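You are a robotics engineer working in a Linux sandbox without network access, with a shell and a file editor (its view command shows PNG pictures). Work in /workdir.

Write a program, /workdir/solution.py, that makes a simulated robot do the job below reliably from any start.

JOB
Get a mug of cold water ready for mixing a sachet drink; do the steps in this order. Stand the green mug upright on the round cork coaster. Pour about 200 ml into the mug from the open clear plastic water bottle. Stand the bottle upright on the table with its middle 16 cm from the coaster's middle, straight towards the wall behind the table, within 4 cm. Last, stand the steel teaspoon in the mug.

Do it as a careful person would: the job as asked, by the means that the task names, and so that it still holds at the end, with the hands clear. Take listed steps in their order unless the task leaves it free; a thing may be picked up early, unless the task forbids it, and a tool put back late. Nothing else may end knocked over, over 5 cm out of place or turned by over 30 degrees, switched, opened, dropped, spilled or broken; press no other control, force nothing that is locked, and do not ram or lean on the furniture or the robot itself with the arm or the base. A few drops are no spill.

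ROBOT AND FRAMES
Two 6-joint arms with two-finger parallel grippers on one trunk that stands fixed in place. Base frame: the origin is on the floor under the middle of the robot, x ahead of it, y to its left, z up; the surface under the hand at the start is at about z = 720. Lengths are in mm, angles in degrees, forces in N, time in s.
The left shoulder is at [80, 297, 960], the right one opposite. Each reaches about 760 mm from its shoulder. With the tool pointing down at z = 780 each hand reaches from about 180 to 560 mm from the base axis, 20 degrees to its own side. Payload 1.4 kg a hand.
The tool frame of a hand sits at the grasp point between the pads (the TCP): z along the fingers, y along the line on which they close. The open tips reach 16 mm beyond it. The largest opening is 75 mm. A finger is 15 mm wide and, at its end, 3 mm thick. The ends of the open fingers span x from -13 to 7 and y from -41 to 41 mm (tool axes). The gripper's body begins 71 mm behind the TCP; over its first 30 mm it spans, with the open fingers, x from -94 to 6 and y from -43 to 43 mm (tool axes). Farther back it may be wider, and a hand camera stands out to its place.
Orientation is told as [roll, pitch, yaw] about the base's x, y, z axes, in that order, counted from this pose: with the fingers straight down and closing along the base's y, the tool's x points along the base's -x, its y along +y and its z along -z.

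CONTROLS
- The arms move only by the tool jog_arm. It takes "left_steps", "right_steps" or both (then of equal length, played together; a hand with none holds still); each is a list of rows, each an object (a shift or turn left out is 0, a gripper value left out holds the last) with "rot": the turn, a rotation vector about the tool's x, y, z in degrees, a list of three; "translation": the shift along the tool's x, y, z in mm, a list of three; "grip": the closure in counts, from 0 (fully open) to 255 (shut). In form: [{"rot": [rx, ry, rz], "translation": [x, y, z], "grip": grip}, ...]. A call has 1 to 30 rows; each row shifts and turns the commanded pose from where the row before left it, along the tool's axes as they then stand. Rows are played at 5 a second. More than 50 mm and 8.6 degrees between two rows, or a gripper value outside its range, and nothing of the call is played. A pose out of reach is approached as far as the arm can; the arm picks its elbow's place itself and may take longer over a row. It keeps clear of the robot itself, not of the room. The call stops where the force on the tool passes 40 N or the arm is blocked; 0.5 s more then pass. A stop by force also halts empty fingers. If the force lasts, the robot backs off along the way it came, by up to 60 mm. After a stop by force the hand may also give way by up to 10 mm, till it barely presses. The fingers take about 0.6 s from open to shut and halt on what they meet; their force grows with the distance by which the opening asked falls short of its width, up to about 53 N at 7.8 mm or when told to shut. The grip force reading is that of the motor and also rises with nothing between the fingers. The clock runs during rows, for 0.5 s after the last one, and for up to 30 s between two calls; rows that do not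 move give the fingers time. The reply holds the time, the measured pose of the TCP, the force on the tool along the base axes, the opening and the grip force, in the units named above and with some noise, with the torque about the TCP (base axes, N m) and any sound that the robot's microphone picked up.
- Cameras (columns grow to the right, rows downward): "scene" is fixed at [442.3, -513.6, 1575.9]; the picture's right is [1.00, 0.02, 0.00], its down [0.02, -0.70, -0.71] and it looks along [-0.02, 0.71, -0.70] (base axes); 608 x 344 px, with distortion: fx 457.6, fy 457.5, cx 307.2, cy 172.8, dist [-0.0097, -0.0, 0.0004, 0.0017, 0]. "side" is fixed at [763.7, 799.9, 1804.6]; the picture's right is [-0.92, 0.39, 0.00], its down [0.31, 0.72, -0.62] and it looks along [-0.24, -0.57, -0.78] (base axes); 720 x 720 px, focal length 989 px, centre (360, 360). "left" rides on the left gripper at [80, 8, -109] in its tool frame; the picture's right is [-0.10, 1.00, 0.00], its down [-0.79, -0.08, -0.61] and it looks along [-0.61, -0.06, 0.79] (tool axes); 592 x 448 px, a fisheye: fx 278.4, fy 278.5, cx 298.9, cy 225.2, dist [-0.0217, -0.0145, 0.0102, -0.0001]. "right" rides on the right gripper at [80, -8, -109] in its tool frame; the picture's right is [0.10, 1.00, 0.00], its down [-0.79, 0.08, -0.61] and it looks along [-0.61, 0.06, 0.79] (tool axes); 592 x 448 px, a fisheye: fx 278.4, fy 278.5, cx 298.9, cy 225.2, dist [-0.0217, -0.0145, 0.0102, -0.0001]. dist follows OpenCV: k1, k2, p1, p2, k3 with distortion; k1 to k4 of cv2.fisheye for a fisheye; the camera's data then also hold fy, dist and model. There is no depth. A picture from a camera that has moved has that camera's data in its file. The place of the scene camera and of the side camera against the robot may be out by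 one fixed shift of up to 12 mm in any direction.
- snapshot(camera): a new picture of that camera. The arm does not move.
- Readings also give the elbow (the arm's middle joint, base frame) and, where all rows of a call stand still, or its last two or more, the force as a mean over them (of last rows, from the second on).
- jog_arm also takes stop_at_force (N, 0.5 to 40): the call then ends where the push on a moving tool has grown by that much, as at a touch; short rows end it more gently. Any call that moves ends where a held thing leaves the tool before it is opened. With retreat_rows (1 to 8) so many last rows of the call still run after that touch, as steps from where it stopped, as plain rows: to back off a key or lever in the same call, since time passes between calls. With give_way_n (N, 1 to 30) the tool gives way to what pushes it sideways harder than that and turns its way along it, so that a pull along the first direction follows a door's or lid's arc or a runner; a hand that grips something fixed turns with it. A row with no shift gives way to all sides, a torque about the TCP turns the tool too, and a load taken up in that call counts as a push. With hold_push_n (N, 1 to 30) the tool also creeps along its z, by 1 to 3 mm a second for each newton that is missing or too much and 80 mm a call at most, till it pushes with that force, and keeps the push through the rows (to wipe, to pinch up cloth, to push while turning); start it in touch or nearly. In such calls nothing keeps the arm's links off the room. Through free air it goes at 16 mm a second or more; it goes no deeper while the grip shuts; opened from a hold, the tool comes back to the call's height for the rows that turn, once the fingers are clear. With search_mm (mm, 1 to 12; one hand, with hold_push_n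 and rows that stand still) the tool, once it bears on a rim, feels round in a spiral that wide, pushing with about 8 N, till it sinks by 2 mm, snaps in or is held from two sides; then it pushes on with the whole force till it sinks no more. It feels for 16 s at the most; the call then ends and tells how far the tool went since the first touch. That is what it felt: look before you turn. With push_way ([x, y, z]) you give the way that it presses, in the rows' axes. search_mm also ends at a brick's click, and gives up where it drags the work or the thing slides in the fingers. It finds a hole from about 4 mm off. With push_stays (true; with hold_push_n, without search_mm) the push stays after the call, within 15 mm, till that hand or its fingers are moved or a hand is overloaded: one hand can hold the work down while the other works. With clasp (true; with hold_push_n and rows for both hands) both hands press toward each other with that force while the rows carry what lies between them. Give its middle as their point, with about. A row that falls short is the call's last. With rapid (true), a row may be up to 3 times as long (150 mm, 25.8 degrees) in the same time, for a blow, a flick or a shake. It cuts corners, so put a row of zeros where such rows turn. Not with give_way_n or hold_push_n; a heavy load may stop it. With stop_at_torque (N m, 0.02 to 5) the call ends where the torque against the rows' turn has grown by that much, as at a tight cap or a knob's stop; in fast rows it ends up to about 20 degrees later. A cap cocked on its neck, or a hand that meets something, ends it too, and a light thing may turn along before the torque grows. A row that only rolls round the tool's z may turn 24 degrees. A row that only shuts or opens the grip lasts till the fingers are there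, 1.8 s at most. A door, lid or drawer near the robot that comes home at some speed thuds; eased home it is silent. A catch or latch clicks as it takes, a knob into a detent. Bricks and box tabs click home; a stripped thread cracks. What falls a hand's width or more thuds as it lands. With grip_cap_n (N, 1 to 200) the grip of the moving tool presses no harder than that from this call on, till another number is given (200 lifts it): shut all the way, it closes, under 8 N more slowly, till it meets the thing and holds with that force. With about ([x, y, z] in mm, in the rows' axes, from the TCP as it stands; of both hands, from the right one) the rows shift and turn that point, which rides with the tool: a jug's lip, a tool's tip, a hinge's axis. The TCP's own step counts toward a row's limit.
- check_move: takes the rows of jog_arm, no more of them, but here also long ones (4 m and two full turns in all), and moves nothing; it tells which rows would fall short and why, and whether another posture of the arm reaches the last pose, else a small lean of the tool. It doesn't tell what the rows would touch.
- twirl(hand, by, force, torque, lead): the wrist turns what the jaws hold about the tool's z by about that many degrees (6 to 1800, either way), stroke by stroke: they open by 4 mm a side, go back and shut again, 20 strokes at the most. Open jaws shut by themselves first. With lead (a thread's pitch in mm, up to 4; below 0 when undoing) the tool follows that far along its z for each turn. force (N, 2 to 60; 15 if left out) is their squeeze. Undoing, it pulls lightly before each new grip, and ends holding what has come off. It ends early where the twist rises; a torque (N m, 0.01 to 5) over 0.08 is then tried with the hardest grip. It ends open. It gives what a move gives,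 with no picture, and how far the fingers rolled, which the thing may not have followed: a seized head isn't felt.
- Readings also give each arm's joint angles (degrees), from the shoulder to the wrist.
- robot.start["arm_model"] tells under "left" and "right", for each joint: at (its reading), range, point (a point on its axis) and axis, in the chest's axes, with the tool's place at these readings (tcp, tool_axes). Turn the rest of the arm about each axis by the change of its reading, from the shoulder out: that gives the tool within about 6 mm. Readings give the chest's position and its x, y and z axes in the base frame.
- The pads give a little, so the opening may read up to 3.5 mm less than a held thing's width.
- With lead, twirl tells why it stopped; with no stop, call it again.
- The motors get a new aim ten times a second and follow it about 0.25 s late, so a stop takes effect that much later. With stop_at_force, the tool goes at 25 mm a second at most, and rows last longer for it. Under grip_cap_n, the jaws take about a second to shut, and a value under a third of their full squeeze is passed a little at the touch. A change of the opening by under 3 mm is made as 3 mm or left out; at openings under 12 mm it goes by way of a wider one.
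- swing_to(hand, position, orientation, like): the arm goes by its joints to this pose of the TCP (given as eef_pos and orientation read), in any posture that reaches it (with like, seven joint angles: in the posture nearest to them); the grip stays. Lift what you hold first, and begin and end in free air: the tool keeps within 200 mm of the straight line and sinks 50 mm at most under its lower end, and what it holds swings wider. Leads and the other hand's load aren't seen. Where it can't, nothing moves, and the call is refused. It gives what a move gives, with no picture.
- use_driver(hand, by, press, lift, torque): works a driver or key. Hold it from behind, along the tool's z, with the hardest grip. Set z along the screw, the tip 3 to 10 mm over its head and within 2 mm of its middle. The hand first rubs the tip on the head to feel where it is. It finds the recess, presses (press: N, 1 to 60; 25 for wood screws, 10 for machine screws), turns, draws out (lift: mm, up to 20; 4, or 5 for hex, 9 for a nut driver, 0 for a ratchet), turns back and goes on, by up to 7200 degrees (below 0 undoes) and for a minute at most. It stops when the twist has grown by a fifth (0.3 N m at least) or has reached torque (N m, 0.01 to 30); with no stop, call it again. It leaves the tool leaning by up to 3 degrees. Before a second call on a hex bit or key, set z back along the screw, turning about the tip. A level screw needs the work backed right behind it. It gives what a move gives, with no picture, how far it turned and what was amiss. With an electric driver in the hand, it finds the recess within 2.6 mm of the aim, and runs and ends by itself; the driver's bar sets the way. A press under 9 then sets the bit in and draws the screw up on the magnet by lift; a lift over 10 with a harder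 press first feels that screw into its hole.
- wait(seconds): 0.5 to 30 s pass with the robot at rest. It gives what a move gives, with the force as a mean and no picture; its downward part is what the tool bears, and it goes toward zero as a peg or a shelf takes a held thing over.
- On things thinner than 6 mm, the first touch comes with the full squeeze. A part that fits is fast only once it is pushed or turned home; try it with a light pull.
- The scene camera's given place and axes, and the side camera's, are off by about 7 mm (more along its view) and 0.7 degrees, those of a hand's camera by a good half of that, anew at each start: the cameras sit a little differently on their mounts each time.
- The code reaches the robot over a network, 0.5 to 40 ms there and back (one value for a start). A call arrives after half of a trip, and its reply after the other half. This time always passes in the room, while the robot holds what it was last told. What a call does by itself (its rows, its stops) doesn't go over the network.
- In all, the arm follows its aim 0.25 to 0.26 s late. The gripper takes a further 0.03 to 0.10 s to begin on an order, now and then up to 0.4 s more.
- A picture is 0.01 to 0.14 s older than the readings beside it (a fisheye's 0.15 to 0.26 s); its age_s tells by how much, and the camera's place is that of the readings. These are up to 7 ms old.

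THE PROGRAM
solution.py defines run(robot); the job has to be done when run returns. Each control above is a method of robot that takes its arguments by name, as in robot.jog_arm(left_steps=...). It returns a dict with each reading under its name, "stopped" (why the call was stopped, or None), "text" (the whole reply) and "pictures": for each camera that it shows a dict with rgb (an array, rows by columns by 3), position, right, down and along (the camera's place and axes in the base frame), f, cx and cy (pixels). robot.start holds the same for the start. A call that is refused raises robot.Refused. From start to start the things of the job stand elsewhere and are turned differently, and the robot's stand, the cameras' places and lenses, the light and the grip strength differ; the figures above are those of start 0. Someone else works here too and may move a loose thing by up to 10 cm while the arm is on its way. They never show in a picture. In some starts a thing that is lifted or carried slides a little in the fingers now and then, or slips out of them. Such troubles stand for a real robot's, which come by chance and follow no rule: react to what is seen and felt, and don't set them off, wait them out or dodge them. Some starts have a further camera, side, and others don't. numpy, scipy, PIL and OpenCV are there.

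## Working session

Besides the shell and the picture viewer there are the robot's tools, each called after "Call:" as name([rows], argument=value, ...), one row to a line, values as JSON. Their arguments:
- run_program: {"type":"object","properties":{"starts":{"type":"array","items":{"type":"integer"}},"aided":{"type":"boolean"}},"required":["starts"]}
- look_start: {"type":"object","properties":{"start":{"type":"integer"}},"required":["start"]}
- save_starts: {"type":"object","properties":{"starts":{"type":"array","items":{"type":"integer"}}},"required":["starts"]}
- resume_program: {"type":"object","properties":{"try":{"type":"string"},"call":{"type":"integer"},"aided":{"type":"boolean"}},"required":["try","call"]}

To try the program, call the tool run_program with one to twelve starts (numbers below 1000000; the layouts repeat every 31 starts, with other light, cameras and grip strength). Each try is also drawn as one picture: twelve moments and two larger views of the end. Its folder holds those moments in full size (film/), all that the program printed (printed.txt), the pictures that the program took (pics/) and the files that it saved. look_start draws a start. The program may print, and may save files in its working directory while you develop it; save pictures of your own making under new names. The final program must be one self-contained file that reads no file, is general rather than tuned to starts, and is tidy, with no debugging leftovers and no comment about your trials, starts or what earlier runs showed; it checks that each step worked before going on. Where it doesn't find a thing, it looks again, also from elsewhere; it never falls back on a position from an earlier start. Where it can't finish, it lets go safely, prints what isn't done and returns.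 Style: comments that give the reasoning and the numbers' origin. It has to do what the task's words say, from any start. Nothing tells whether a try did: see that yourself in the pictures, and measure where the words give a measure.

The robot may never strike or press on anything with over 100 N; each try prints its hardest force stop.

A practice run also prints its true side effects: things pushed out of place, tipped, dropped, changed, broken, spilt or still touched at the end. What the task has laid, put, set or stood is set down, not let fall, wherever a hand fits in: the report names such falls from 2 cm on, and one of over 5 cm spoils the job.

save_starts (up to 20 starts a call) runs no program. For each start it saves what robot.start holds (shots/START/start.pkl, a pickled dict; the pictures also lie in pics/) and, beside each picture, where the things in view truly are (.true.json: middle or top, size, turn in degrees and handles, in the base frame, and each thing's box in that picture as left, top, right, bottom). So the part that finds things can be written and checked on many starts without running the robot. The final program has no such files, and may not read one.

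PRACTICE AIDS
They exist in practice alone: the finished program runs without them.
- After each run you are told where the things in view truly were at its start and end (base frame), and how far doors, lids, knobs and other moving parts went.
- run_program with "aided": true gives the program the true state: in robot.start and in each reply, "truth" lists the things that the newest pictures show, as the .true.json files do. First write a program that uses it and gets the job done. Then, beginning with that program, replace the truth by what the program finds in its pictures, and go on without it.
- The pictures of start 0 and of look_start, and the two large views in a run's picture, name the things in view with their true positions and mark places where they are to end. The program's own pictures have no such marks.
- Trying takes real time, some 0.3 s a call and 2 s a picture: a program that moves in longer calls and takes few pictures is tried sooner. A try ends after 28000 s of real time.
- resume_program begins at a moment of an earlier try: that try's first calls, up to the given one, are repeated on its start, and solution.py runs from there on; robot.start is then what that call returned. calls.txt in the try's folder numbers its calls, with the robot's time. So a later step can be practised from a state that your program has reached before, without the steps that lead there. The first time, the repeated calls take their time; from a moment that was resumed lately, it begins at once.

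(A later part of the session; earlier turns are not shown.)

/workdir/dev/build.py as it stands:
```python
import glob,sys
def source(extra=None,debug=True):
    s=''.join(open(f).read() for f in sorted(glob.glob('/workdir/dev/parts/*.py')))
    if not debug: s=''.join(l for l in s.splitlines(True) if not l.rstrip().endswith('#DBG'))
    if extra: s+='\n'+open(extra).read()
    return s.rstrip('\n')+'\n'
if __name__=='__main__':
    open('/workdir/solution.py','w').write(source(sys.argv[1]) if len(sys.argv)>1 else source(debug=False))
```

```bash
cd /workdir/dev; cat parts/60_plan* parts/70_hand*
```

```text
# ------------------------------------------------------------------------ planning
# The arm is covered with balls (x, y, z, radius) and the room with upright cylinders
# (x, y, radius, top). The hand's sizes were measured on pictures of it.

FINGER = [(16, -8, 3), (0, -22, 6), (-25, -42, 14), (-40, -62, 21), (-52, -94, 26)]  # z, back edge, thickness
HAND_BODY = [(x, y, -72, 15) for x in (-79, -44, -9) for y in (-45, 0, 45)] + [
    (-44, 0, -110, 32), (-44, 0, -150, 32), (-44, 0, -190, 36), (10, 0, -119, 10), (35, 0, -119, 10),
    (60, 0, -119, 10), (88, 0, -116, 23)]  # palm, motor, camera stalk, camera
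LINK_BALLS = {2: [(0, 0, 0, 50), (80, 0, 50, 45), (160, 0, 60, 42), (245, 0, 60, 45)],
              4: [(0, 0, 0, 42), (70, 0, 0, 46)]}  # by the joint's index
SHELF = (-9810, 0, 10000, 895)  # the slab under the shoulders ends at x = 190
SAFE = 25.0                     # more room than this is worth nothing


def finger_points(width):
    return np.array([(x, side * (max(width, 1) / 2 + y), z) for z, back, thickness in FINGER
                     for x in np.linspace(back, 7, 2 + (7 - back) // 35) for y in (0, thickness) for side in (-1, 1)])


def cover(arm, q, width, held=()):
    """The balls that cover an arm in postures q, with those that it holds."""
    frames = chain(arm.side, q)
    tool_balls = np.vstack([np.pad(finger_points(width), ((0, 0), (0, 1))), HAND_BODY, np.reshape(held, (-1, 4))])
    groups = [(frames[i], np.array(balls, float)) for i, balls in LINK_BALLS.items()] + [(frames[-1], tool_balls)]
    return np.concatenate([carried(arm.base @ frame, balls) for frame, balls in groups], -2)


def solids_of(thing, pose=None):
    pose = thing.pose if pose is None else pose
    x, radius, height = thing.solids.T
    return np.column_stack([apply(pose, np.outer(x, [1, 0, 0]))[:, :2], radius, pose[2, 3] + height])


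def slack(arm, q):
    """How many degrees the postures are from a joint's limit or a stretched elbow; below 0 if out of reach."""
    readings = q - arm.offsets
    to_limit = np.minimum(readings - LIMITS[:, 0], LIMITS[:, 1] - readings).min(-1)
    return np.nan_to_num(np.minimum(to_limit - 3, q[..., 2] - ELBOW_STRAIGHT - 12), nan=-99)


def room(arm, q, solids, width, held=(), coming=(), least_slack=0.0):
    """The least distance of the arm and what it holds from the table, the solids and the other arm.

    `coming` holds the other arm's balls in postures that it is about to take.
    """
    result = np.full(q.shape[:-1], -99.0)
    usable = slack(arm, q) > least_slack
    balls = cover(arm, q[usable], width, held)
    gaps = balls[..., 2] - TABLE_Z
    for x, y, radius, top in [*solids, SHELF]:
        beside, above = np.hypot(balls[..., 0] - x, balls[..., 1] - y) - radius, balls[..., 2] - top
        outside = np.hypot(beside.clip(0), above.clip(0))
        gaps = np.minimum(gaps, np.where(outside > 0, outside, np.maximum(beside, above)))
    other = arm.other
    for others in (cover(other, other.joints, other.width, other.held_balls()), *coming):
        between = (cdist(balls[..., :3].reshape(-1, 3), others[:, :3]) - others[:, 3]).min(1).reshape(gaps.shape)
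        gaps = np.minimum(gaps, between - 15)  # the arms' errors add up, hence 15 mm more
    result[usable] = (gaps - balls[..., 3]).min(-1)
    return result


def in_sight(eyes, points, balls):
    """For each eye, the share of its points that none of the balls hides."""
    centres, radii = balls[:, :3], balls[:, 3]
    ways = (points - eyes[:, None])[:, :, None]
    offsets = centres - eyes[:, None, None]
    along = ((offsets * ways).sum(-1) / (ways * ways).sum(-1)).clip(0, 1)
    return (norm(offsets - along[..., None] * ways) > np.maximum(radii, 12)).all(-1).mean(-1)


def merit(arm, poses, solids, width, held=(), coming=()):
    """Rates ways of doing a thing, each a row of poses, by their worst; below 0 is no way."""
    q = arm.inverse(poses)
    space, free = room(arm, q, solids, width, held, coming).min(-1), slack(arm, q).min(-1)
    twist = norm(q[..., 4:] - [90, 0]).max(-1)  # a straight wrist is the best calibrated
    return np.where(space > 5, 10 + np.minimum(space, SAFE) + 0.7 * np.minimum(free, 15) - 0.04 * twist, -1e3)


def route(arm, goal, solids, upright):
    """Postures that lead clear of everything to the goal pose, or None.

    The plain way turns all joints evenly, or keeps what is held upright. It is lifted
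    and bent aside as little as will do; a load is kept low, in case it should slip.
    """
    start = arm.pose
    if upright:
        plain = straight(start, goal, count=24)
    else:
        plain = arm.forward(np.linspace(arm.inverse(start), arm.inverse(goal), 25)[1:])
    plain = np.concatenate([[start] * 8, plain, [goal] * 8])
    rise = np.r_[np.arange(8) / 7, np.ones(24), np.arange(8)[::-1] / 8]
    bow = np.r_[np.zeros(8), np.sin(np.linspace(0, np.pi, 25)[1:]).clip(0) ** 0.8, np.zeros(8)]
    x, y, z, lift = grid([0, -60, -130, -200, 60], [0, -70, 70, -150, 150], [0, 130], [0, 25, 70, 130, 220])
    costs = 0.05 * np.hypot(x, y) + (0.3 if upright else 0.05) * (z + lift)
    best_cost, best = np.inf, None
    for batch in np.array_split(np.argsort(costs), 25):
        if costs[batch[0]] > best_cost:
            break
        bows = shift(*np.multiply.outer([x[batch], y[batch], z[batch]], bow))
        q = arm.inverse(shift(z=np.outer(lift[batch], rise)) @ bows @ plain)
        space = room(arm, q, solids, arm.width, arm.held_balls(), least_slack=min(slack(arm, arm.joints) - 1, 0))
        # The way need have no more room than its ends; beyond that, a tight spot counts heavily.
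        sound = ((space.min(1) > np.minimum(space[:, [0, -1]].min(1) - 1, 10)) & (space[:, 20:].min(1) > -5)
                 & (abs(np.diff(q, axis=1)).max((1, 2)) < 25))
        total = np.where(sound, costs[batch] + 0.3 * ((1.5 * SAFE - space).clip(0) ** 2).mean(1), np.inf)
        if total.min() < best_cost:
            best_cost, best = total.min(), q[total.argmin()]
    return best

# ----------------------------------------------------------------------- handling

HEADINGS = np.arange(-180, 180, 7.5)
CARRY_HEIGHT = 22.0       # clears the spoon and a bottle's cap, and is no great fall
MOVED = 12.0              # the cameras agree better than this; a thing that is further off has been moved
SHOVE = 130               # someone may move a thing by 10 cm, so it is sought this far round
TOUR = SURVEY[[2, 7, 9]]  # these show the whole work area between them

# How the fingers take a thing: their opening before, their force, the widths that they
# read while they hold it, and how far the aim goes beneath the table to keep them down on it.
Jaws = collections.namedtuple("Jaws", "opening force narrowest widest press")


def pitched(degrees):
    """The tool pointing down, then tipped towards +x; its camera is underneath."""
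    return turn("y", -degrees) @ DOWN


def all_round(place):
    return shift(*place) @ turn("z", HEADINGS)


def stood(pose, level):
    """The pose put upright on a level."""
    return shift(*pose[:2, 3], level) @ turn("z", bearing(pose[:3, 0]))


class Workplace:
    """The arms and the things, and the moves that all steps are made of."""

    def __init__(self, robot):
        self.arms = left, right = Arm(robot, "left"), Arm(robot, "right")
        left.other, right.other = right, left
        self.things = [make_coaster(), make_mug(), make_bottle(), make_spoon()]
        self.coaster, self.mug, self.bottle, self.spoon = self.things
        self.overview = []  # the survey's views
        self.clutter = np.zeros((0, 4))
        self.complaints = []  # the setbacks since the last step that worked
        self.chance = np.random.default_rng(0)

    @property
    def repeats(self):
        """How often the last setback had happened before."""
        return sum(complaint == self.complaints[-1] for complaint in self.complaints[:-1])

    def best_first(self, scores):
        """The indices of the scores above 0, the best first; when a setback recurs, other ways get a chance."""
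        order = np.argsort(-scores + self.chance.normal(0, min(3 * self.repeats, 8), len(scores)))
        return order[scores[order] > 0]

    def in_turn(self):
        """The arms in the order in which they best get out of the way: empty before laden, high before low."""
        return sorted(self.arms, key=lambda arm: (arm.held is not None, -arm.pose[2, 3]))

    def standing(self, *but):
        """The things that are known to stand about, but for these."""
        but = [*but, *(arm.held for arm in self.arms)]
        return [thing for thing in self.things if thing.pose is not None and thing not in but]

    def solids(self, *but):
        return np.vstack([self.clutter] + [solids_of(thing) for thing in self.standing(*but)])

    def level_under(self, thing, place):
        return TABLE_Z + COASTER_HEIGHT * (thing is self.mug and norm((place - self.coaster.place)[:2]) < 50)

    # Looking

    def spot(self, thing, views, around, reach):
        """Looks for a thing round a place; tells whether it is there.

        A faint sight will do where a wide search ends just where the thing was.
        """
        steps = np.arange(-reach, reach + 1, 5)
        pose, clarity = thing.search(views, around[0] + steps, around[1] + steps, self.level_under(thing, around))
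        print("  spot", thing.name, views[0].arm.name[0], len(views), pose[:3, 3] - around, round(bearing(pose[:3, 0])), round(clarity, 2))  #DBG
        expected = reach > 100 and norm((pose[:3, 3] - around)[:2]) < MOVED
        if clarity < thing.clear / (2 if expected else 1):
            return False
        # A single picture may hide the mug's handle, or leave open whether it is in front or behind.
        if thing is self.mug and len(views) == 1 and norm(turn_vector(inv(thing.pose) @ pose)) > 25:
            pose = shift(*(pose[:3, 3] - thing.place)) @ thing.pose
        thing.pose = pose
        return True

    def shows(self, thing, view):
        """Whether a thing shows in a view, which gives its place more exactly; it must not have been moved."""
        was = thing.place
        seen = self.spot(thing, [view], was, SHOVE)
        require(norm((thing.place - was)[:2]) < MOVED, f"the {thing.name} has been moved")
        return seen

    def confirm(self, thing, view):
        require(self.shows(thing, view), f"the {thing.name} is not where it was")

    def find(self, thing, views):
        """Looks for a thing where it was, and failing that all over the table; tells whether it is found."""
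        if thing.pose is not None and any(self.spot(thing, views, thing.place, reach) for reach in (15, SHOVE)):
            return True
        guess, _ = thing.search(views, np.arange(200, 850, 7), np.arange(-550, 600, 7), TABLE_Z)
        return self.spot(thing, views, guess[:3, 3], 15)

    def tour(self):
        """Pictures of the table by the free hands; when a setback recurs, from every survey posture."""
        free = [arm for arm in self.in_turn() if not arm.held]
        for arm in free:
            self.park(arm)
        views = []
        for arm in free:
            postures = (SURVEY if self.repeats else TOUR) + arm.offsets
            for posture in postures[room(arm, postures, self.solids(), OPENING) > SAFE]:
                path = route(arm, arm.forward(posture), self.solids(), upright=False)
                if path is not None:
                    arm.move(path, 200)
                    views.append(arm.look())
            self.park(arm)
        require(views, "no camera gets a view of the table")
        return views

    def lookouts(self, arm, thing, rises, sights, coming):
        """Poses in which a hand looks at a thing from so many degrees above, and their scores.

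        `coming` holds the other arm's balls in the postures that it is about to take. The hand
        keeps clear of them all, and at the first and the last has as much as it can of
        `sights` (points on the thing, for an eye towards +x) in sight.
        """
        way, spin, distance, rise = grid(np.arange(-180, 180, 15), [0, -35, 35, -70, 70], [270, 330, 400, 480], rises)
        sides = shift(*thing.place) @ turn("z", way)
        # The fingers stand in the middle of the picture, so the thing is held 22 degrees beside them.
        hands = (sides @ shift(z=thing.solids[0, 2]) @ turn("y", 90 - rise) @ turn("z", spin + 180)
                 @ shift(z=distance) @ pitched(22 - CAMERA_PITCH) @ shift(*-arm.mount[:3, 3]))
        scores = merit(arm, hands[:, None], self.solids(), OPENING, coming=coming) - 0.05 * (distance - 270)
        hands, sides, scores = hands[scores > 0], sides[scores > 0], scores[scores > 0]
        things = [carried(other.pose, other.balls) for other in self.standing(thing)]
        for balls in (coming[0], coming[-1]):
            scores += 30 * in_sight((hands @ arm.mount)[:, :3, 3], apply(sides, sights), np.vstack([balls, *things]))
        return hands, scores

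    def watch(self, thing, busy, poses, rises, sights):
        """Has the idle hand look at a thing that the busy one is about to take these poses at; gives that view."""
        arm = busy.other
        coming = cover(busy, np.vstack([busy.joints, busy.inverse(poses)]), busy.width, busy.held_balls())
        hands, scores = self.lookouts(arm, thing, rises, sights, coming)
        sides = unit((hands @ arm.mount)[:, :2, 3] - thing.place[:2])
        for _ in range(3):
            order = self.best_first(scores)
            k = order[self.travel(arm, hands[order], within=None)]
            print("watch", round(bearing(sides[k])), (hands[k] @ arm.mount)[:3, 3] - thing.place, round(scores[k]))  #DBG
            view = arm.look()
            if self.shows(thing, view):
                return view
            scores[sides @ sides[k] > 0.75] = -1  # the next try is from another side
        raise Trouble(f"the {thing.name} is not to be seen")

    def follow_slide(self, arm):
        """Allows for what the held bottle has slid between the pads; tells whether its label could be followed."""
        likeness = arm.label.follow(arm.look())
        print("  hold", arm.label.slide, round(likeness, 2), arm.width)  #DBG
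        if likeness > 0.55:  # the right fit gives 0.8 or more
            arm.in_hand = arm.label.in_hand(*arm.label.slide[:3])
        return likeness > 0.55

    # Moving

    def travel(self, arm, goals, within=1.5):
        """Goes to the first of the goal poses that a way leads to; tells which that was."""
        for index, goal in enumerate(goals[:12]):
            path = route(arm, goal, self.solids(), upright=arm.held in (self.mug, self.bottle))
            if path is not None:
                arm.move(path, 120 if arm.held else 200, within)
                return index
        raise Trouble(f"no clear way for the {arm.name} hand")

    def park(self, arm):
        if abs(arm.joints - arm.offsets - PARK).max() > 6:
            self.travel(arm, [arm.forward(PARK + arm.offsets)], within=None)

    def withdraw(self, arm, goal, speed, solids):
        """Goes straight towards a pose, as far as the arm reaches and has room."""
        path = arm.line(goal)
        space = room(arm, path, solids, arm.width)
        usable = np.logical_and.accumulate(space > np.clip(space[0] - 3, -50, 10))
        if usable.any():
            arm.move(path[usable], speed)

    def pick(self, thing, plan, jaws):
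        """Takes a thing, unless a hand has it already, and tells which hand that is.

        plan() gives options (score, arm, poses), the poses leading from the grasp outwards.
        The hand looks again at each of them, in case someone has moved the thing meanwhile.
        """
        for arm in self.arms:
            if arm.held is thing:
                return arm
        for arm in self.in_turn():
            if arm.held:
                self.put_back(arm)
            self.park(arm)
        scores, arms, ways = zip(*plan())
        order = self.best_first(np.array(scores))
        require(len(order), f"no way to take hold of the {thing.name}")
        arm = arms[order[0]]
        ways = [ways[k] for k in order if arms[k] is arm]
        grip, *stations = inv(thing.pose) @ ways[self.travel(arm, [way[-1] for way in ways])]
        print(thing.name, arm.name, round(scores[order[0]]), len(stations), arm.inverse(thing.pose @ grip).round(), grip[:3, 2])  #DBG
        arm.jaws, arm.retreat = jaws, inv(grip) @ stations[:2][-1]
        self.confirm(thing, arm.look())
        arm.grip(jaws.opening)
        for station in stations[::-1] + [shift(z=2 * jaws.press) @ grip]:
            arm.move(arm.line(thing.pose @ station), 60, within=1.0)
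            if station is not stations[-1]:
                self.confirm(thing, arm.look())
        arm.move(arm.line(shift(z=-jaws.press) @ thing.pose @ grip), 20, within=None if jaws.press else 1.5)
        print("  at grasp", (inv(thing.pose @ grip) @ arm.pose)[:3, 3], arm.read("contact_force"))  #DBG
        arm.grip(0, jaws.force)
        print("  closed", arm.width, arm.read("finger_force"))  #DBG
        require(arm.holds(), f"the fingers did not close on the {thing.name} as they should")
        print("  in grip", (inv(arm.pose) @ thing.pose @ grip)[:3, 3])  #DBG
        arm.held, arm.in_hand, arm.borne, arm.setbacks = thing, inv(grip), 0.0, 0
        arm.label = Label(arm.look(), arm.in_hand) if thing is self.bottle else None
        lift = arm.line(shift(z=CARRY_HEIGHT) @ arm.pose)
        arm.bear(1.0, lift[0] / 2 + arm.joints / 2)
        arm.move(lift, 40, within=2.0)
        return arm

    def carry(self, arm, place):
        """Brings the held thing over a place, turned as suits the arm; gives its pose to be."""
        if arm.label:
            self.follow_slide(arm)
        poses = all_round(place)
        tools = poses @ inv(arm.in_hand)
        above, solids = shift(z=CARRY_HEIGHT) @ tools, self.solids()
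        scores = np.minimum(merit(arm, np.stack([tools, tools @ arm.retreat], 1), solids, arm.jaws.opening),
                            merit(arm, above[:, None], solids, arm.width, arm.held_balls()))
        order = self.best_first(scores + 6 - 0.03 * norm(turn_vector(inv(arm.pose) @ tools)))
        return poses[order[self.travel(arm, above[order])]]

    def set_down(self, arm, pose):
        """Lowers the held thing from just above a pose, hands over its weight and lets go."""
        if arm.label:
            self.follow_slide(arm)
        tool = pose @ inv(arm.in_hand)
        arm.move(arm.line(shift(z=10) @ tool), 40, within=1.0)
        # The hand's height may be out by 5 mm, and the soft arm presses with only 0.6 N for each mm beyond.
        arm.move(arm.line(shift(z=-7) @ tool), 20)
        print("  down", (arm.pose @ arm.in_hand - pose)[:3, 3], arm.read("contact_force"))  #DBG
        arm.bear(0.0, arm.joints)
        print("  down", (arm.pose @ arm.in_hand - pose)[:3, 3], arm.read("contact_force"))  #DBG
        arm.held.pose = pose
        self.let_go(arm)

    def put_back(self, arm):
        pose = arm.held.pose
        self.travel(arm, [shift(z=CARRY_HEIGHT) @ pose @ inv(arm.in_hand)])
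        self.set_down(arm, pose)

    def let_go(self, arm):
        """Opens the fingers and backs off the way they came."""
        arm.held, arm.trim = None, 0 * arm.trim
        arm.grip(arm.jaws.opening)
        self.withdraw(arm, arm.pose @ arm.retreat, 60, [])
        arm.retreat = None
        arm.grip(OPENING)

    def sort_out(self):
        """After a setback: free hands rise above all that may have been moved; a load that keeps giving trouble goes back."""
        for arm in self.in_turn():
            if arm.held and not arm.holds():
                pose = arm.pose @ arm.in_hand
                arm.held.pose, arm.held = stood(pose, self.level_under(arm.held, pose[:3, 3])), None
            if arm.held:
                arm.setbacks += 1
                if arm.setbacks == 1:
                    continue
                self.park(arm.other)
                self.put_back(arm)
            if arm.retreat is not None:
                self.let_go(arm)
            if arm.pose[2, 3] < 1000:
                self.withdraw(arm, shift(z=1040 - arm.pose[2, 3]) @ arm.pose, 120, self.solids())
```

```bash
cd /workdir/dev; cat parts/80_job*; cat ../runs/017_start16/log.txt | cut -c1-220 | tail -80
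```

```text
# ------------------------------------------------------------------------- the job

ATTEMPTS = 12  # after so many setbacks the job is given up

# The mug is wider than the jaws open, so they pinch its wall. The more the hand is pitched,
# the longer the chord that a finger cuts in the mug, so the less deep it goes.
MUG_JAWS = Jaws(48, 200, 1.5, 20, 0)
RIM_GRIPS = [(25, 15, -2), (38, 12, 0), (50, 9, 2), (62, 6, 4)]  # pitch, depth, lead that centres the chord

# The bottle is thin, so it gets half the full squeeze. It is taken as near its weight's
# middle as the camera under the hand and the palm behind its neck allow.
BOTTLE_JAWS = Jaws(OPENING, 25, 48, 70, 0)
BOTTLE_GRIP = shift(-4, 0, 80) @ pitched(67)
# The hand comes from the side, best from so far that a bottle moved by 10 cm is still clear
# of it. Where there is no room for that, it comes steeply down past the bottle's shoulder.
BOTTLE_APPROACHES = [(shift(-np.array(backs), 0, ups) @ BOTTLE_GRIP, bonus) for backs, ups, bonus in [
    ([0, 38, 75, 115, 155], [0, 0, 0, 15, 40], 6), ([0, 38, 75, 115], [0, 0, 0, 15], 3),
    ([0, 38, 75], [0, 0, 0], 0), ([0, 28, 55], [0, 25, 55], -3)]]
POURING_TILTS = np.array([0, 20, 40, 55, 72, 96, 84.0])  # to plan with; at the last, water flows
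# From these angles above the mug, its far wall shows down to the first 60 ml.
WATER_WATCH = (50, 56), np.vstack([hoop(-MUG_BORE, z, 70, count=4) for z in (30, 57)])


def spoon_grip(along, flip, pitch, lean):
    """The tool in the spoon's frame, its tips on the table beside the handle; flip 180 has the camera over the bowl."""
    low = 16 * np.cos(np.radians(pitch)) + 7.5 * np.sin(np.radians(abs(pitch)))  # the tips' lowest corner
    return shift(along) @ turn("x", lean) @ shift(z=low) @ turn("z", flip) @ pitched(pitch)


# Each grip comes with what it costs: leaning sideways lifts one fingertip off the thin handle.
# With the first kind the fingers clear the mug's rim by 9 mm or more. The second kind only
# has to move the spoon, so it takes the handle where that arches highest.
SPOON_JAWS = Jaws(30, 200, 1, 14, 4)
DIPPING_GRIPS = [(spoon_grip(-84, flip, pitch, lean), 0.8 * abs(lean))
                 for flip, pitch in [(180, -20), (180, -10), (180, 0), (0, 34), (0, 28)] for lean in (0, -8, 8)]
SHIFTING_GRIPS = [(spoon_grip(-52, flip, pitch, lean), 0.8 * abs(lean))
                  for flip in (0, 180) for pitch in (-20, 0, 18, 34) for lean in (0, -12, 12, -24, 24)]


class Job(Workplace):
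    """The four steps, and the checks that they hold."""

    def __init__(self, robot):
        super().__init__(robot)
        self.water = 0.0  # in the mug, as last seen
        self.spoon_in_mug = False

    def mug_goal(self):
        return self.coaster.place + COASTER_HEIGHT * UP

    def bottle_goal(self):
        return self.coaster.place + [BOTTLE_OFFSET, 0, 0]

    def off(self, thing, goal):
        return norm((thing.place - goal)[:2]) if thing in self.standing() else np.inf

    def undone(self):
        """The steps that are not done, as last seen. The limits leave room for the cameras' 5 mm or 10 ml."""
        known = self.coaster.pose is not None
        steps = {self.place_mug: known and self.off(self.mug, self.mug_goal()) < 14,
                 self.pour_water: self.water > WATER - 18,
                 self.stand_bottle: known and self.off(self.bottle, self.bottle_goal()) < 28,
                 self.stand_spoon: self.spoon_in_mug}
        return [step for step, done in steps.items() if not done]

    def look_round(self):
        """Finds all the things that are not in a hand."""
        if self.overview:
            views = self.tour()
        else:
            views = survey(self.arms)
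            for arm in self.arms:
                learn_wood(arm, views)
            self.overview = views
        self.spoon_in_mug = False
        for thing in self.things:
            if all(arm.held is not thing for arm in self.arms) and not self.find(thing, views):
                self.spoon_in_mug = thing is self.spoon and self.water > 0 and handle_shows(views, self.mug)
                require(self.spoon_in_mug, f"the {thing.name} is not to be seen")
                self.spoon.pose = None
        if not len(self.clutter):
            self.clutter = find_clutter(self.overview, self.solids())

    def work(self):
        """Does what is still to do, in order, and looks over the table after each step that frees the hands."""
        self.look_round()
        while self.undone():
            step = self.undone()[0]
            step()
            if not any(arm.held for arm in self.arms):
                self.look_round()
            require(step not in self.undone(), f"'{step.__name__.replace('_', ' ')}' has not worked out")
            self.complaints.clear()

    # The mug

    def plan_mug(self):
        body = solids_of(self.mug)
        body[0, 3] -= 60  # one finger goes inside
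        others, lifts = self.solids(self.mug), shift(z=np.array([0.0, 50.0]))
        turns = abs((HEADINGS[:, None] - HEADINGS + 180) % 360 - 180)
        for arm, (pitch, depth, lead), side in itertools.product(self.arms, RIM_GRIPS, (-1, 1)):
            grip = shift(lead, (MUG_BORE + 2) * side, MUG_HEIGHT - depth) @ pitched(pitch)
            picks, puts = (lifts @ (all_round(place) @ grip)[:, None] for place in (self.mug.place, self.mug_goal()))
            then = (merit(arm, puts, others, MUG_JAWS.opening) - 0.04 * turns).max(1)
            scores = np.minimum(merit(arm, picks, np.vstack([others, body]), MUG_JAWS.opening), then) - 0.1 * pitch + 10
            scores -= 8 * (heading(HEADINGS) @ self.mug.pose[:3, 0] < -0.6)  # the handle would block the camera's view
            yield from ((score, arm, poses) for score, poses in zip(scores, picks))

    def place_mug(self):
        arm = self.pick(self.mug, self.plan_mug, MUG_JAWS)
        pose = self.carry(arm, self.mug_goal())
        self.watch(self.coaster, arm, pose @ inv(arm.in_hand) @ [arm.retreat, np.eye(4)], (30, 40, 50), hoop(50, 6, count=4))
        self.set_down(arm, shift(*(self.mug_goal() - pose[:3, 3])) @ pose)

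    # The bottle

    def pouring(self, way, spin, tilt):
        """The bottle's pose as it is tilted towards the heading `way`, turned by `spin` about its axis.

        From 45 degrees on, long before water comes, its lip (13 mm off the axis) is 12 mm short
        of the mug's middle. It comes down to 22 mm over the rim, with its foot clear of the table.
        """
        cos, sin = np.cos(np.radians(tilt)), np.sin(np.radians(tilt))
        back = 12 + 1.6 * np.maximum(45 - tilt, 0)
        up = np.maximum(MUG_HEIGHT + 22 + 0.7 * np.maximum(85 - tilt, 0), BOTTLE_HEIGHT * cos + 19 * sin + CARRY_HEIGHT)
        return (shift(*self.mug.place) @ turn("z", way) @ shift(-back, 0, up)
                @ turn("y", tilt) @ shift(-13, 0, -BOTTLE_HEIGHT) @ turn("z", spin))

    def pouring_merits(self, arm, poses, grip):
        return merit(arm, poses @ grip, self.solids(self.bottle), BOTTLE_WIDTH, carried(inv(grip), self.bottle.balls))

    def plan_pour(self, arm, grip):
        """Headings and spins to pour with, and their scores, which take in how well the other hand can watch.

        With more spin the palm comes too near the mug; with less, the weight turns the bottle between the pads.
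        """
        ways, spins = grid(np.arange(-180, 180, 15), [-45, -30, 30, 45])
        poses = self.pouring(ways[:, None], spins[:, None], POURING_TILTS)
        scores = self.pouring_merits(arm, poses, grip) + 0.1 * (abs(spins) - 45)
        for k in np.flatnonzero(scores > 0):
            coming = cover(arm, arm.inverse(poses[k] @ grip), BOTTLE_WIDTH, carried(inv(grip), self.bottle.balls))
            _, watching = self.lookouts(arm.other, self.mug, *WATER_WATCH, coming)
            scores[k] = min(scores[k], watching.max(initial=0) - 65)  # a free view scores about 100
        return ways, spins, scores

    def plan_bottle(self):
        others = self.solids(self.bottle)
        for arm in self.arms:
            pouring = self.plan_pour(arm, BOTTLE_GRIP)[2].max() + 5 if self.pour_water in self.undone() else np.inf
            for stations, bonus in BOTTLE_APPROACHES:
                picks, puts = (all_round(place)[:, None] @ stations for place in (self.bottle.place, self.bottle_goal()))
                later = min(pouring, merit(arm, puts[:, :3], others, OPENING).max())
                scores = merit(arm, picks, others, OPENING)
                scores = np.minimum(scores, later) + 0.1 * scores + bonus
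                yield from ((score, arm, poses) for score, poses in zip(scores, picks))

    def bottle_grip(self, arm):
        """Looks how the bottle sits in the hand; gives the tool's pose in its frame, with its x along the fingers."""
        require(self.follow_slide(arm), "the bottle's label is not to be made out")
        return turn("z", -bearing(inv(arm.in_hand)[:3, 2])) @ inv(arm.in_hand)

    def pour_water(self):
        """Tilts the bottle bit by bit while the other hand's camera reads the waterline in the mug."""
        arm = self.pick(self.bottle, self.plan_bottle, BOTTLE_JAWS)
        grip = self.bottle_grip(arm)
        ways, spins, scores = self.plan_pour(arm, grip)
        starts = self.pouring(ways, spins, 0 * ways) @ grip
        order = self.best_first(scores + 8 - 0.02 * norm(turn_vector(inv(arm.pose) @ starts))
                                - 0.01 * norm(starts[:, :3, 3] - arm.pose[:3, 3]))
        k = order[self.travel(arm, starts[order])]
        print("pour", ways[k], spins[k], round(scores[k]))  #DBG
        tilted = functools.partial(self.pouring, ways[k], spins[k])
        view = self.watch(self.mug, arm, tilted(POURING_TILTS) @ grip, *WATER_WATCH)
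        dry = 0 if self.water else np.nan_to_num(wall_blueness(view, self.mug.place))
        full = self.bottle.mass + self.water / 1000

        def tip(start, end, speed, within=None):
            tilts = np.linspace(start, end, 2 + int(abs(end - start) / 2))[1:]
            arm.move(arm.inverse(tilted(tilts) @ grip), speed, within)
            return end

        def read_water():
            view = arm.other.look()
            self.confirm(self.mug, view)
            water = water_shown(wall_blueness(view, self.mug.place) - dry)
            print(f"  tilt {tilt:.1f} {tilt_of(arm.pose @ arm.in_hand):.1f} water {water:.0f}")  #DBG
            require(water > self.water - 40, "the waterline is not to be seen")
            self.water, self.bottle.mass = water, full - water / 1000

        tilt = 0.0
        try:
            read_water()
            while self.water < WATER - 6:
                # Even a brimful bottle gives less than 100 ml by 70 degrees, and a half-full one
                # 60 ml by 91. Each degree gives 20 to 24 ml, within 3 s. At 100 it is empty.
                require(tilt < (100 if self.water else 91), "the water does not come, or is not to be seen")
                if tilt < 65:
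                    tilt = tip(tilt, 45 if tilt < 30 else 70, 100, within=1.5)
                else:
                    tilt = tip(tilt, tilt + np.clip((WATER - self.water) / 28, 0.5, 2.5), 20)
                slid = self.bottle_grip(arm)
                require(self.pouring_merits(arm, tilted(POURING_TILTS), slid) > 0, "the bottle has slid too far")
                tilt, grip = tilt + tilt_of(arm.pose @ inv(slid)) - tilt_of(arm.pose @ inv(grip)), slid
                arm.wait(2.0)
                read_water()
        finally:
            if arm.holds():
                tilt = tip(tilt, 0, 80)
        read_water()
        print(f"{self.water:.0f} ml are in the mug")

    def stand_bottle(self):
        arm = self.pick(self.bottle, self.plan_bottle, BOTTLE_JAWS)
        self.park(arm.other)
        self.set_down(arm, self.carry(arm, self.bottle_goal()))

    # The spoon

    def dipping(self, heights):
        """The spoon's poses, bowl down and leaning 15 degrees, with its tip so high over the mug's floor.

        The tip enters the mug in the middle and ends 14 mm aside, so that the handle falls back on the rim.
        """
        heights = np.array(heights, float)
        return (all_round(self.mug.place)[:, None] @ shift(np.interp(heights, [0, 90], [14, 0]), 0, MUG_FLOOR + heights)
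                @ turn("y", 90 - 15) @ shift(-22.5, 0, -10))

    def dipping_merits(self, arm, grip):
        body = solids_of(self.mug)
        body[0, 3] -= 25  # the fingertips go inside
        poses = self.dipping([4, 60, 115]) @ grip
        poses = np.concatenate([poses, poses[:, :1] @ shift(z=-50)], 1)
        return merit(arm, poses, np.vstack([self.solids(self.mug, self.spoon), body]), 22)

    def pinching_merits(self, arm, tools):
        """The fingertips are meant to touch the table, so the room is judged a little higher up."""
        scores = merit(arm, shift(z=np.array([15.0, 60.0])) @ tools[..., None, :, :], self.solids(self.spoon), SPOON_JAWS.opening)
        return np.where(slack(arm, arm.inverse(tools)) > 0, scores, -1e3)

    def plan_spoon(self, grips=DIPPING_GRIPS):
        for arm, (grip, cost) in itertools.product(self.arms, grips):
            tool = self.spoon.pose @ grip
            score = self.pinching_merits(arm, tool[None])[0]
            if score > 0 and grips is DIPPING_GRIPS:
                score = min(score, self.dipping_merits(arm, grip).max() + 5)
            yield score - cost, arm, shift(z=np.array([0.0, 60.0])) @ tool

    def shift_spoon(self):
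        """Lays the spoon on bare table nearby, turned so that it can be taken for dipping."""
        arm = self.pick(self.spoon, lambda: self.plan_spoon(SHIFTING_GRIPS), SPOON_JAWS)
        x, y, yaw = grid(np.arange(300, 600, 50), np.arange(-350, 450, 50), np.arange(-180, 180, 30))
        poses = shift(x, y, TABLE_Z) @ turn("z", yaw) @ shift(47)
        around = apply(poses, np.column_stack(grid(np.arange(-145, 60, 25), [-40, 0, 40], [0])))
        gaps = [norm(around[..., :2] - solid[:2]) - solid[2] for solid in self.solids()]
        poses = poses[(wood_share(self.overview, around) > 0.6).all(1) & (np.min(gaps, (0, 2)) > 0)]
        again = [self.pinching_merits(taker, poses @ grip) for taker in self.arms for grip, cost in DIPPING_GRIPS
                 if not cost and self.dipping_merits(taker, grip).max() > 0]
        scores = np.minimum(self.pinching_merits(arm, poses @ inv(arm.in_hand)), np.max(again, 0, initial=-1e3))
        poses = poses[self.best_first(scores - 0.03 * norm(poses[:, :3, 3] - self.spoon.place))]
        self.set_down(arm, poses[self.travel(arm, shift(z=CARRY_HEIGHT) @ poses @ inv(arm.in_hand))])
        self.look_round()

    def stand_spoon(self):
        # A score under 22 means less than a centimetre of room, or a joint near its limit.
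        if self.spoon in self.standing() and max(score for score, _, _ in self.plan_spoon()) < 22:
            self.shift_spoon()
        arm = self.pick(self.spoon, self.plan_spoon, SPOON_JAWS)
        grip = inv(arm.in_hand)
        above = self.dipping([115])[:, 0] @ grip
        order = self.best_first(self.dipping_merits(arm, grip) + 6 - 0.03 * norm(turn_vector(inv(arm.pose) @ above)))
        k = order[self.travel(arm, above[order])]
        self.watch(self.mug, arm, self.dipping([60, 4])[k] @ grip, (30, 40, 50), hoop(39, MUG_HEIGHT, count=4))
        for height in (90, 4):
            arm.move(arm.line(self.dipping([height])[k, 0] @ grip), 40, within=1.5)
        print("  dipped", arm.read("contact_force"))  #DBG
        arm.jaws, arm.retreat, self.spoon.pose = SPOON_JAWS._replace(opening=22), shift(z=-50), None
        self.let_go(arm)
        self.withdraw(arm, shift(z=80) @ arm.pose, 100, self.solids())  # over the spoon's end

    def give_up(self):
        """Sets down what a hand still holds, where it came from or else right below, and clears the hands away."""
        for arm in self.in_turn():
            with contextlib.suppress(Trouble):
                if arm.held:
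                    self.put_back(arm)
            with contextlib.suppress(Trouble):
                if arm.held:
                    pose = arm.pose @ arm.in_hand
                    self.set_down(arm, stood(pose, self.level_under(arm.held, pose[:3, 3])))
                if arm.retreat is not None:
                    self.let_go(arm)
                self.park(arm)


def run(robot):
    job = Job(robot)
    for _ in range(ATTEMPTS):
        try:
            if job.overview:
                job.sort_out()
            job.work()
            print(f"done: the mug is {job.off(job.mug, job.mug_goal()):.0f} mm off the coaster's middle, "
                  f"the bottle {job.off(job.bottle, job.bottle_goal()):.0f} mm off its place")
            return
        except Trouble as trouble:
            print(f"setback: {trouble}")
            job.complaints.append(str(trouble))
    job.give_up()
    print("not done:", ", ".join(step.__name__.replace("_", " ") for step in job.undone()) or "the last check")
[-1] == look_round 0 1
[21] calibrated on 2224 matches, 0.31 px left over
[21]   spot coaster l 22 [0. 0. 0.] 0 0.6
[21]   spot mug l 22 [0. 0. 0.] 137 0.58
[21]   spot bottle l 22 [0. 0. 0.] 0 0.57
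[21]   spot spoon l 22 [0. 0. 0.] -176 0.78
[21] == place_mug 100 50
[21] mug left 39 1 [29. 71. 46. 14. 95.  4.] [-0.7 -0.3 -0.6]
[22]   spot mug l 1 [ 5.4 -0.4 -2.5] 134 0.78
[23]   spot mug l 1 [-1.3 -0.9 -1. ] 130 0.62
[23]   at grasp [ 1.1 -0.2  0.4] [ 5.2 -3.1 -2.2]
[23]   closed 8.6 52.1
[23]   in grip [-1.5 -0.9 -0.3]
[23] watch -165 [-296.   -79.3  263.1] 67
[24]   spot coaster r 1 [-2.5 -0.5  0. ] 0 0.46
[24]   down [ 2.4 -0.9 -2.1] [-1.3  1.8  1.1]
[24]   down [ 4.1 -2.1 -0.3] [-0.7 -0.8  1.9]
[24] == look_round 178 52
[30]   spot coaster r 6 [ 1.5 -0.5  0. ] 0 0.29
[30]   spot mug r 6 [  7.2 -11.8   0. ] 96 0.67
[30]   spot bottle r 6 [-0.5  1.   0. ] 0 0.6
[30]   spot spoon r 6 [-0.5 -1.   0. ] -176 0.81
[30] == pour_water 216 55
[30] bottle left 40 3 [ 52.  57.  81.  11. 153.  55.] [ 0.9  0.4 -0.4]
[31]   spot bottle l 1 [ 2.   0.  -2.5] 0 0.46
[32]   spot bottle l 1 [ 0.  -0.5  1. ] 0 0.47
[33]   spot bottle l 1 [-0.5  0.   0.5] 0 0.51
[34]   spot bottle l 1 [0.5 0.5 0. ] 0 0.45
[34]   at grasp [0.4 0.5 0.2] [ 1.1 -1.   0.4]
[34]   closed 56.1 18.8
[34]   in grip [-1.3 -1.1 -0.4]
[36]   hold [0.  0.  0.4 0.3] 0.93 52.1
[36] pour 0.0 -45.0 28
[36] watch -75 [  44.9 -167.6  301.8] 100
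[37]   spot mug r 1 [-0.1  1.5 -1.5] 98 0.43
[38]   spot mug r 1 [-0.5  0.5  0.5] 98 0.44
[38]    step 18.0 0.022
[38]   tilt 0.0 0.0 water 0
[39]   hold [-0.2  0.3 -0.5  0.3] 0.87 52.1
[40]   spot mug r 1 [-0.7  1.9 -3.5] 98 0.47
[40]    step 22.5 0.022
[40]   tilt 44.4 44.7 water 0
[41]   hold [-0.3  0.4 -0.9  0.7] 0.77 52.1
[42]   spot mug r 1 [ 1.7 -1.8  1.5] 98 0.46
[42]    step 23.5 0.07
[42]   tilt 69.7 69.9 water 71
[43]   hold [-1.   1.4 -1.9  0.5] 0.82 52.1
[44]   spot mug r 1 [-1.1  1.4 -1. ] 97 0.47
[44]    step 22.5 0.065
[44]   tilt 71.5 71.3 water 67
[45]   hold [-1.   1.3 -1.8  0.5] 0.84 52.1
[46]   spot mug r 1 [-0.2 -0.5  2.5] 98 0.47
[46]    step 22.0 0.085
[46]   tilt 74.1 73.8 water 65
```

View /workdir/runs/017_start16/film.png

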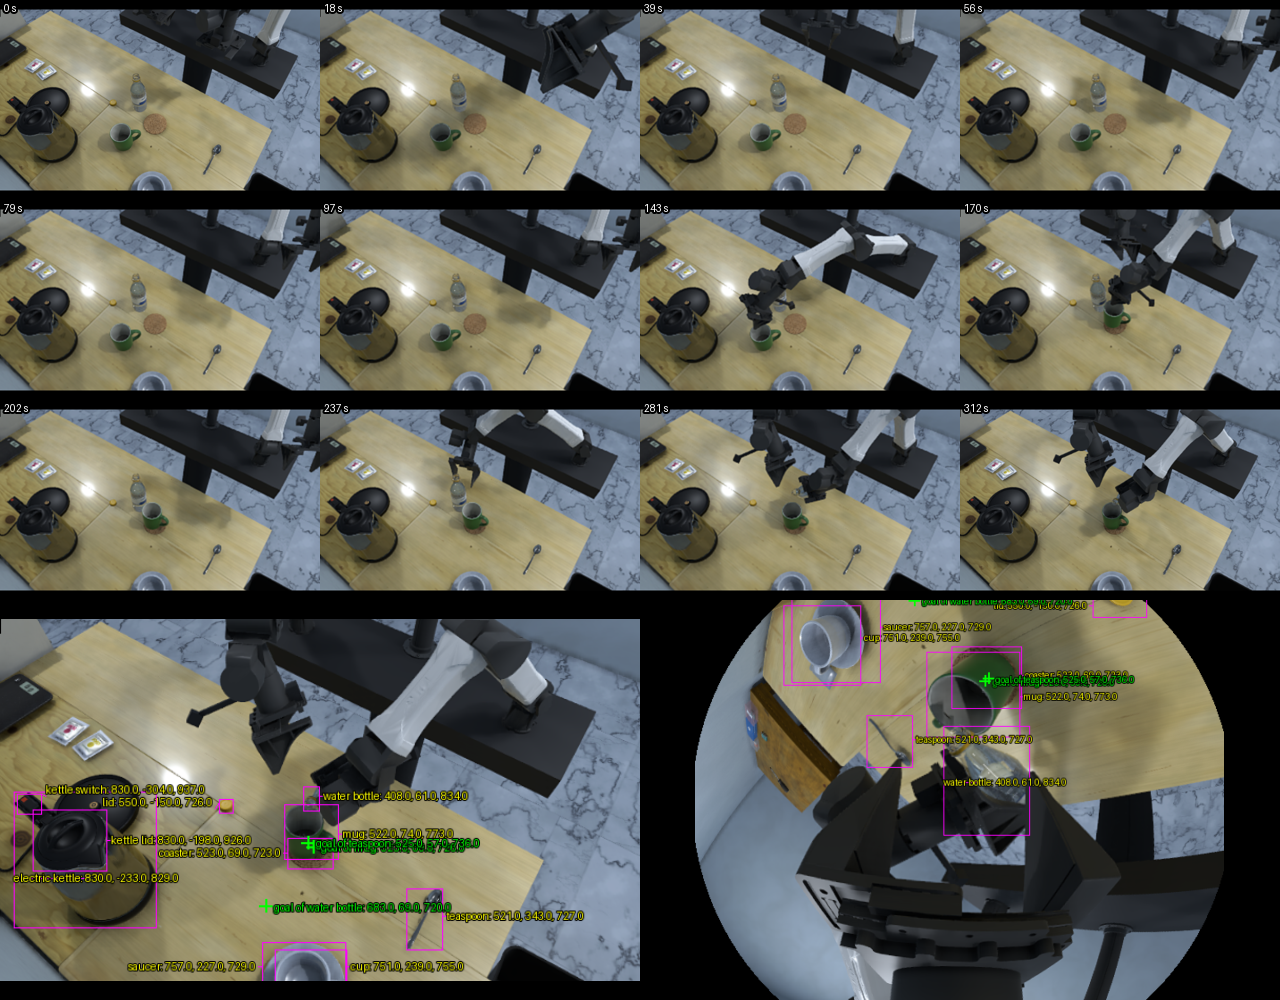

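```bash
cd /workdir; dmesg 2>/dev/null | tail -5; cat /sys/fs/cgroup/memory.events 2>/dev/null; cat /sys/fs/cgroup/memory.max 2>/dev/null; for s in 0 5 7 12 13 16; do echo == $s; grep -A6 "^\[[0-9]*\] bottle " runs/017_start$s/log.txt | head -0; grep -E "closed|hold" runs/017_start$s/log.txt | cut -c1-90 | head -30; done; cat dev/mk.sh; cat dev/hooks.py 2>/dev/null
```

```text
== 0
[23]   closed 7.0 52.8
[35]   closed 58.4 25.0
[37]   hold [-0.1  0.1  0.  -0.1] 0.98 56.8
[40]   hold [ 0.1 -0.1 -0.1  0.2] 0.9 56.8
[42]   hold [-0.1  0.1 -0.1 -0.1] 0.9 56.8
[44]   hold [-0.1  0.2 -0.1 -0.1] 0.9 56.8
[46]   hold [-0.2  0.4 -0.5 -0.2] 0.91 56.8
[48]   hold [-0.2  0.3 -0.5 -0.1] 0.92 56.8
[50]   hold [-0.1  0.1 -0.6 -0.1] 0.91 56.8
[52]   hold [-0.1  0.2 -0.7 -0.1] 0.91 56.8
[54]   hold [-0.2  0.3 -0.8 -0.1] 0.91 56.8
[56]   hold [-0.2  0.4 -0.9 -0.2] 0.91 56.8
[58]   hold [-0.5  0.7 -1.1 -0.3] 0.91 56.8
[60]   hold [-0.5  0.7 -1.1 -0.3] 0.9 56.8
[63]   hold [-0.3  0.5 -0.3 -0.3] 0.89 56.8
[64]   hold [-0.2  0.4  0.2 -0.1] 0.9 56.8
[72]   closed 6.8 53.3
== 5
== 7
[23]   closed 6.1 52.5
[33]   closed 56.1 21.4
[35]   hold [ 0.  -0.   0.1 -0. ] 0.98 55.1
[38]   hold [ 0.1 -0.1 -0.  -0.1] 0.92 55.1
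[40]   hold [-0.2  0.1 -0.6 -0.1] 0.93 55.1
[42]   hold [-0.3  0.2 -0.8 -0.2] 0.94 55.1
[44]   hold [-0.3  0.2 -0.7 -0.2] 0.94 55.1
[46]   hold [-0.3  0.2 -0.7 -0.2] 0.94 55.1
[48]   hold [-0.2  0.1 -0.7 -0.6] 0.93 55.1
[50]   hold [-0.2  0.  -0.7 -0.8] 0.93 55.1
[52]   hold [-0.5  0.4 -1.2 -0.8] 0.92 54.7
[54]   hold [-0.7  0.6 -1.3 -0.8] 0.92 54.1
[57]   hold [-0.7  0.6 -0.7 -0.8] 0.95 54.1
[58]   hold [ 0.   3.9 -4.5 -2.7] 0.87 53.0
[73]   closed 5.1 52.1
[81]   closed 5.8 52.2
== 12
[23]   closed 6.6 59.1
[155]   closed 56.0 20.2
[157]   hold [-0.   0.  -0.1  0. ] 0.99 55.6
[160]   hold [-0.   0.   0.1  0.1] 0.92 55.8
[162]   hold [ 0.1 -0.1  0.7  0.2] 0.93 55.8
[164]   hold [ 0.2 -0.1  0.8  0.5] 0.91 55.8
[166]   hold [ 0.3 -0.3  1.1  0.9] 0.91 55.8
[168]   hold [-0.1  0.3 -0.1  0.9] 0.92 55.8
[170]   hold [ 0.3  0.1 -0.1  1.2] 0.93 55.8
[172]   hold [ 0.3  0.1 -0.1  1.2] 0.94 55.8
[174]   hold [ 0.3  0.1 -0.1  1.2] 0.93 55.8
[176]   hold [0.4 0.1 0.3 1.3] 0.92 55.8
[178]   hold [0.3 0.1 0.2 1.2] 0.92 55.6
[180]   hold [0.3 0.1 0.3 1.2] 0.92 55.6
[183]   hold [ 0.4 -0.1  0.4  1.3] 0.94 55.6
[184]   hold [ 0.7 -0.3  1.4  1.4] 0.92 55.6
[192]   closed 5.0 58.9
[200]   closed 0.0 45.5
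[208]   closed 7.4 59.4
== 13
[23]   closed 8.5 53.2
[38]   closed 7.7 53.1
[48]   closed 57.8 25.2
[50]   hold [ 0.2  0.2 -0.3 -0.6] 0.94 55.0
[53]   hold [ 0.2  0.2 -0.3 -0.4] 0.9 55.0
[55]   hold [-0.2  0.6 -1.8 -0.3] 0.92 55.0
[57]   hold [-0.3  0.6 -1.7 -0.3] 0.9 55.0
[59]   hold [-0.6  0.9 -2.  -0.2] 0.92 55.0
[61]   hold [-0.5  0.8 -1.6 -0.1] 0.92 55.0
[63]   hold [-0.5  0.8 -1.4 -0. ] 0.93 55.0
[65]   hold [-0.3  0.6 -1.3  0.1] 0.93 55.0
[67]   hold [-0.4  0.6 -1.2  0.1] 0.93 54.8
[69]   hold [-0.4  0.5 -1.1  0.1] 0.93 54.8
[71]   hold [-0.5  0.6 -1.2 -0.2] 0.9 54.0
[74]   hold [-0.5  0.7 -0.6 -0.4] 0.89 54.0
[75]   hold [-0.9  1.1 -0.4 -0.3] 0.91 54.0
[83]   closed 5.4 52.8
[91]   closed 7.0 53.2
== 16
[23]   closed 8.6 52.1
[34]   closed 56.1 18.8
[36]   hold [0.  0.  0.4 0.3] 0.93 52.1
[39]   hold [-0.2  0.3 -0.5  0.3] 0.87 52.1
[41]   hold [-0.3  0.4 -0.9  0.7] 0.77 52.1
[43]   hold [-1.   1.4 -1.9  0.5] 0.82 52.1
[45]   hold [-1.   1.3 -1.8  0.5] 0.84 52.1
#!/bin/bash
cd /workdir/dev; python build.py hooks.py; python -c "import ast;ast.parse(open('/workdir/solution.py').read())"
import pickle, time
class Rec:
    def __init__(s,robot): s.r=robot; s.log=[]; s.Refused=robot.Refused; s.start=robot.start
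    def __getattr__(s,n):
        def f(**k):
            o=getattr(s.r,n)(**k); s.log.append((n,k,{a:b for a,b in o.items() if a!='pictures'})); return o
        return f
VIEWS=[]; TAG=['survey']; JOB=[]; CALLS=[]
_vi=View.__init__
def _vi2(s,arm,pic):
    _vi(s,arm,pic); VIEWS.append(dict(name=arm.name,joints=s.joints,pic=pic,tag=TAG[0],width=arm.width,truth=arm.robot.log[-1][2].get('truth'),clock=arm.reply['clock'],held=arm.held and arm.held.name,in_hand=arm.in_hand,things={t.name:t.pose for t in JOB[0].things},other=(arm.other.held and arm.other.held.name,arm.other.pose@arm.other.in_hand)))
View.__init__=_vi2
np.set_printoptions(precision=1,suppress=True,linewidth=200)
_ac=Arm.call
def _ac2(s,rows,**k):
    try: _ac(s,rows,**k)
    finally: CALLS.append(dict(name=s.name,aim=inverse(s.side,s.aim),read=s.read('joint angles')[JOINTS],motion=s.motion.copy(),tau=torques(s.side,s.joints,s.load),trim=s.trim.copy(),n=len(rows),tag=TAG[0],held=s.held and s.held.name,pose=s.pose,in_hand=s.in_hand,force=s.read('contact_force'),stopped=s.reply['stopped'],clock=s.reply['clock'],width=s.width))
Arm.call=_ac2
_ji=Job.__init__
def _ji2(s,r): _ji(s,r); JOB.append(s)
Job.__init__=_ji2
LOG=open('log.txt','w'); _print=print
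def print(*a):
    _print(f'[{len(VIEWS)-1}]',*a,file=LOG,flush=True)
    if str(a[0]).startswith(('setback','done','not done','calib')) or 'ml are' in str(a[0]): _print(*a)
def tagged(name):
    f=getattr(Job,name)
    @functools.wraps(f)
    def g(s,*a):
        TAG[0]=name if s.overview else 'survey'; print('==',name,round(max(a.reply['clock'] for a in s.arms)),round(time.process_time())); return f(s,*a)
    setattr(Job,name,g)
for n in ('look_round','place_mug','pour_water','stand_bottle','stand_spoon','shift_spoon','sort_out'): tagged(n)
_run=run
def run(robot):
    robot=Rec(robot)
    try: _run(robot)
    finally:
        job=JOB[0]; print('end',round(time.process_time()))
        pickle.dump(dict(start=robot.start,views=VIEWS,calls=CALLS,arms={a.name:dict(offsets=a.offsets,mount=a.mount,base=a.base,field=getattr(a,'field',None)) for a in job.arms},log=robot.log,things={t.name:t.pose for t in job.things}),open('rec.pkl','wb'))
```

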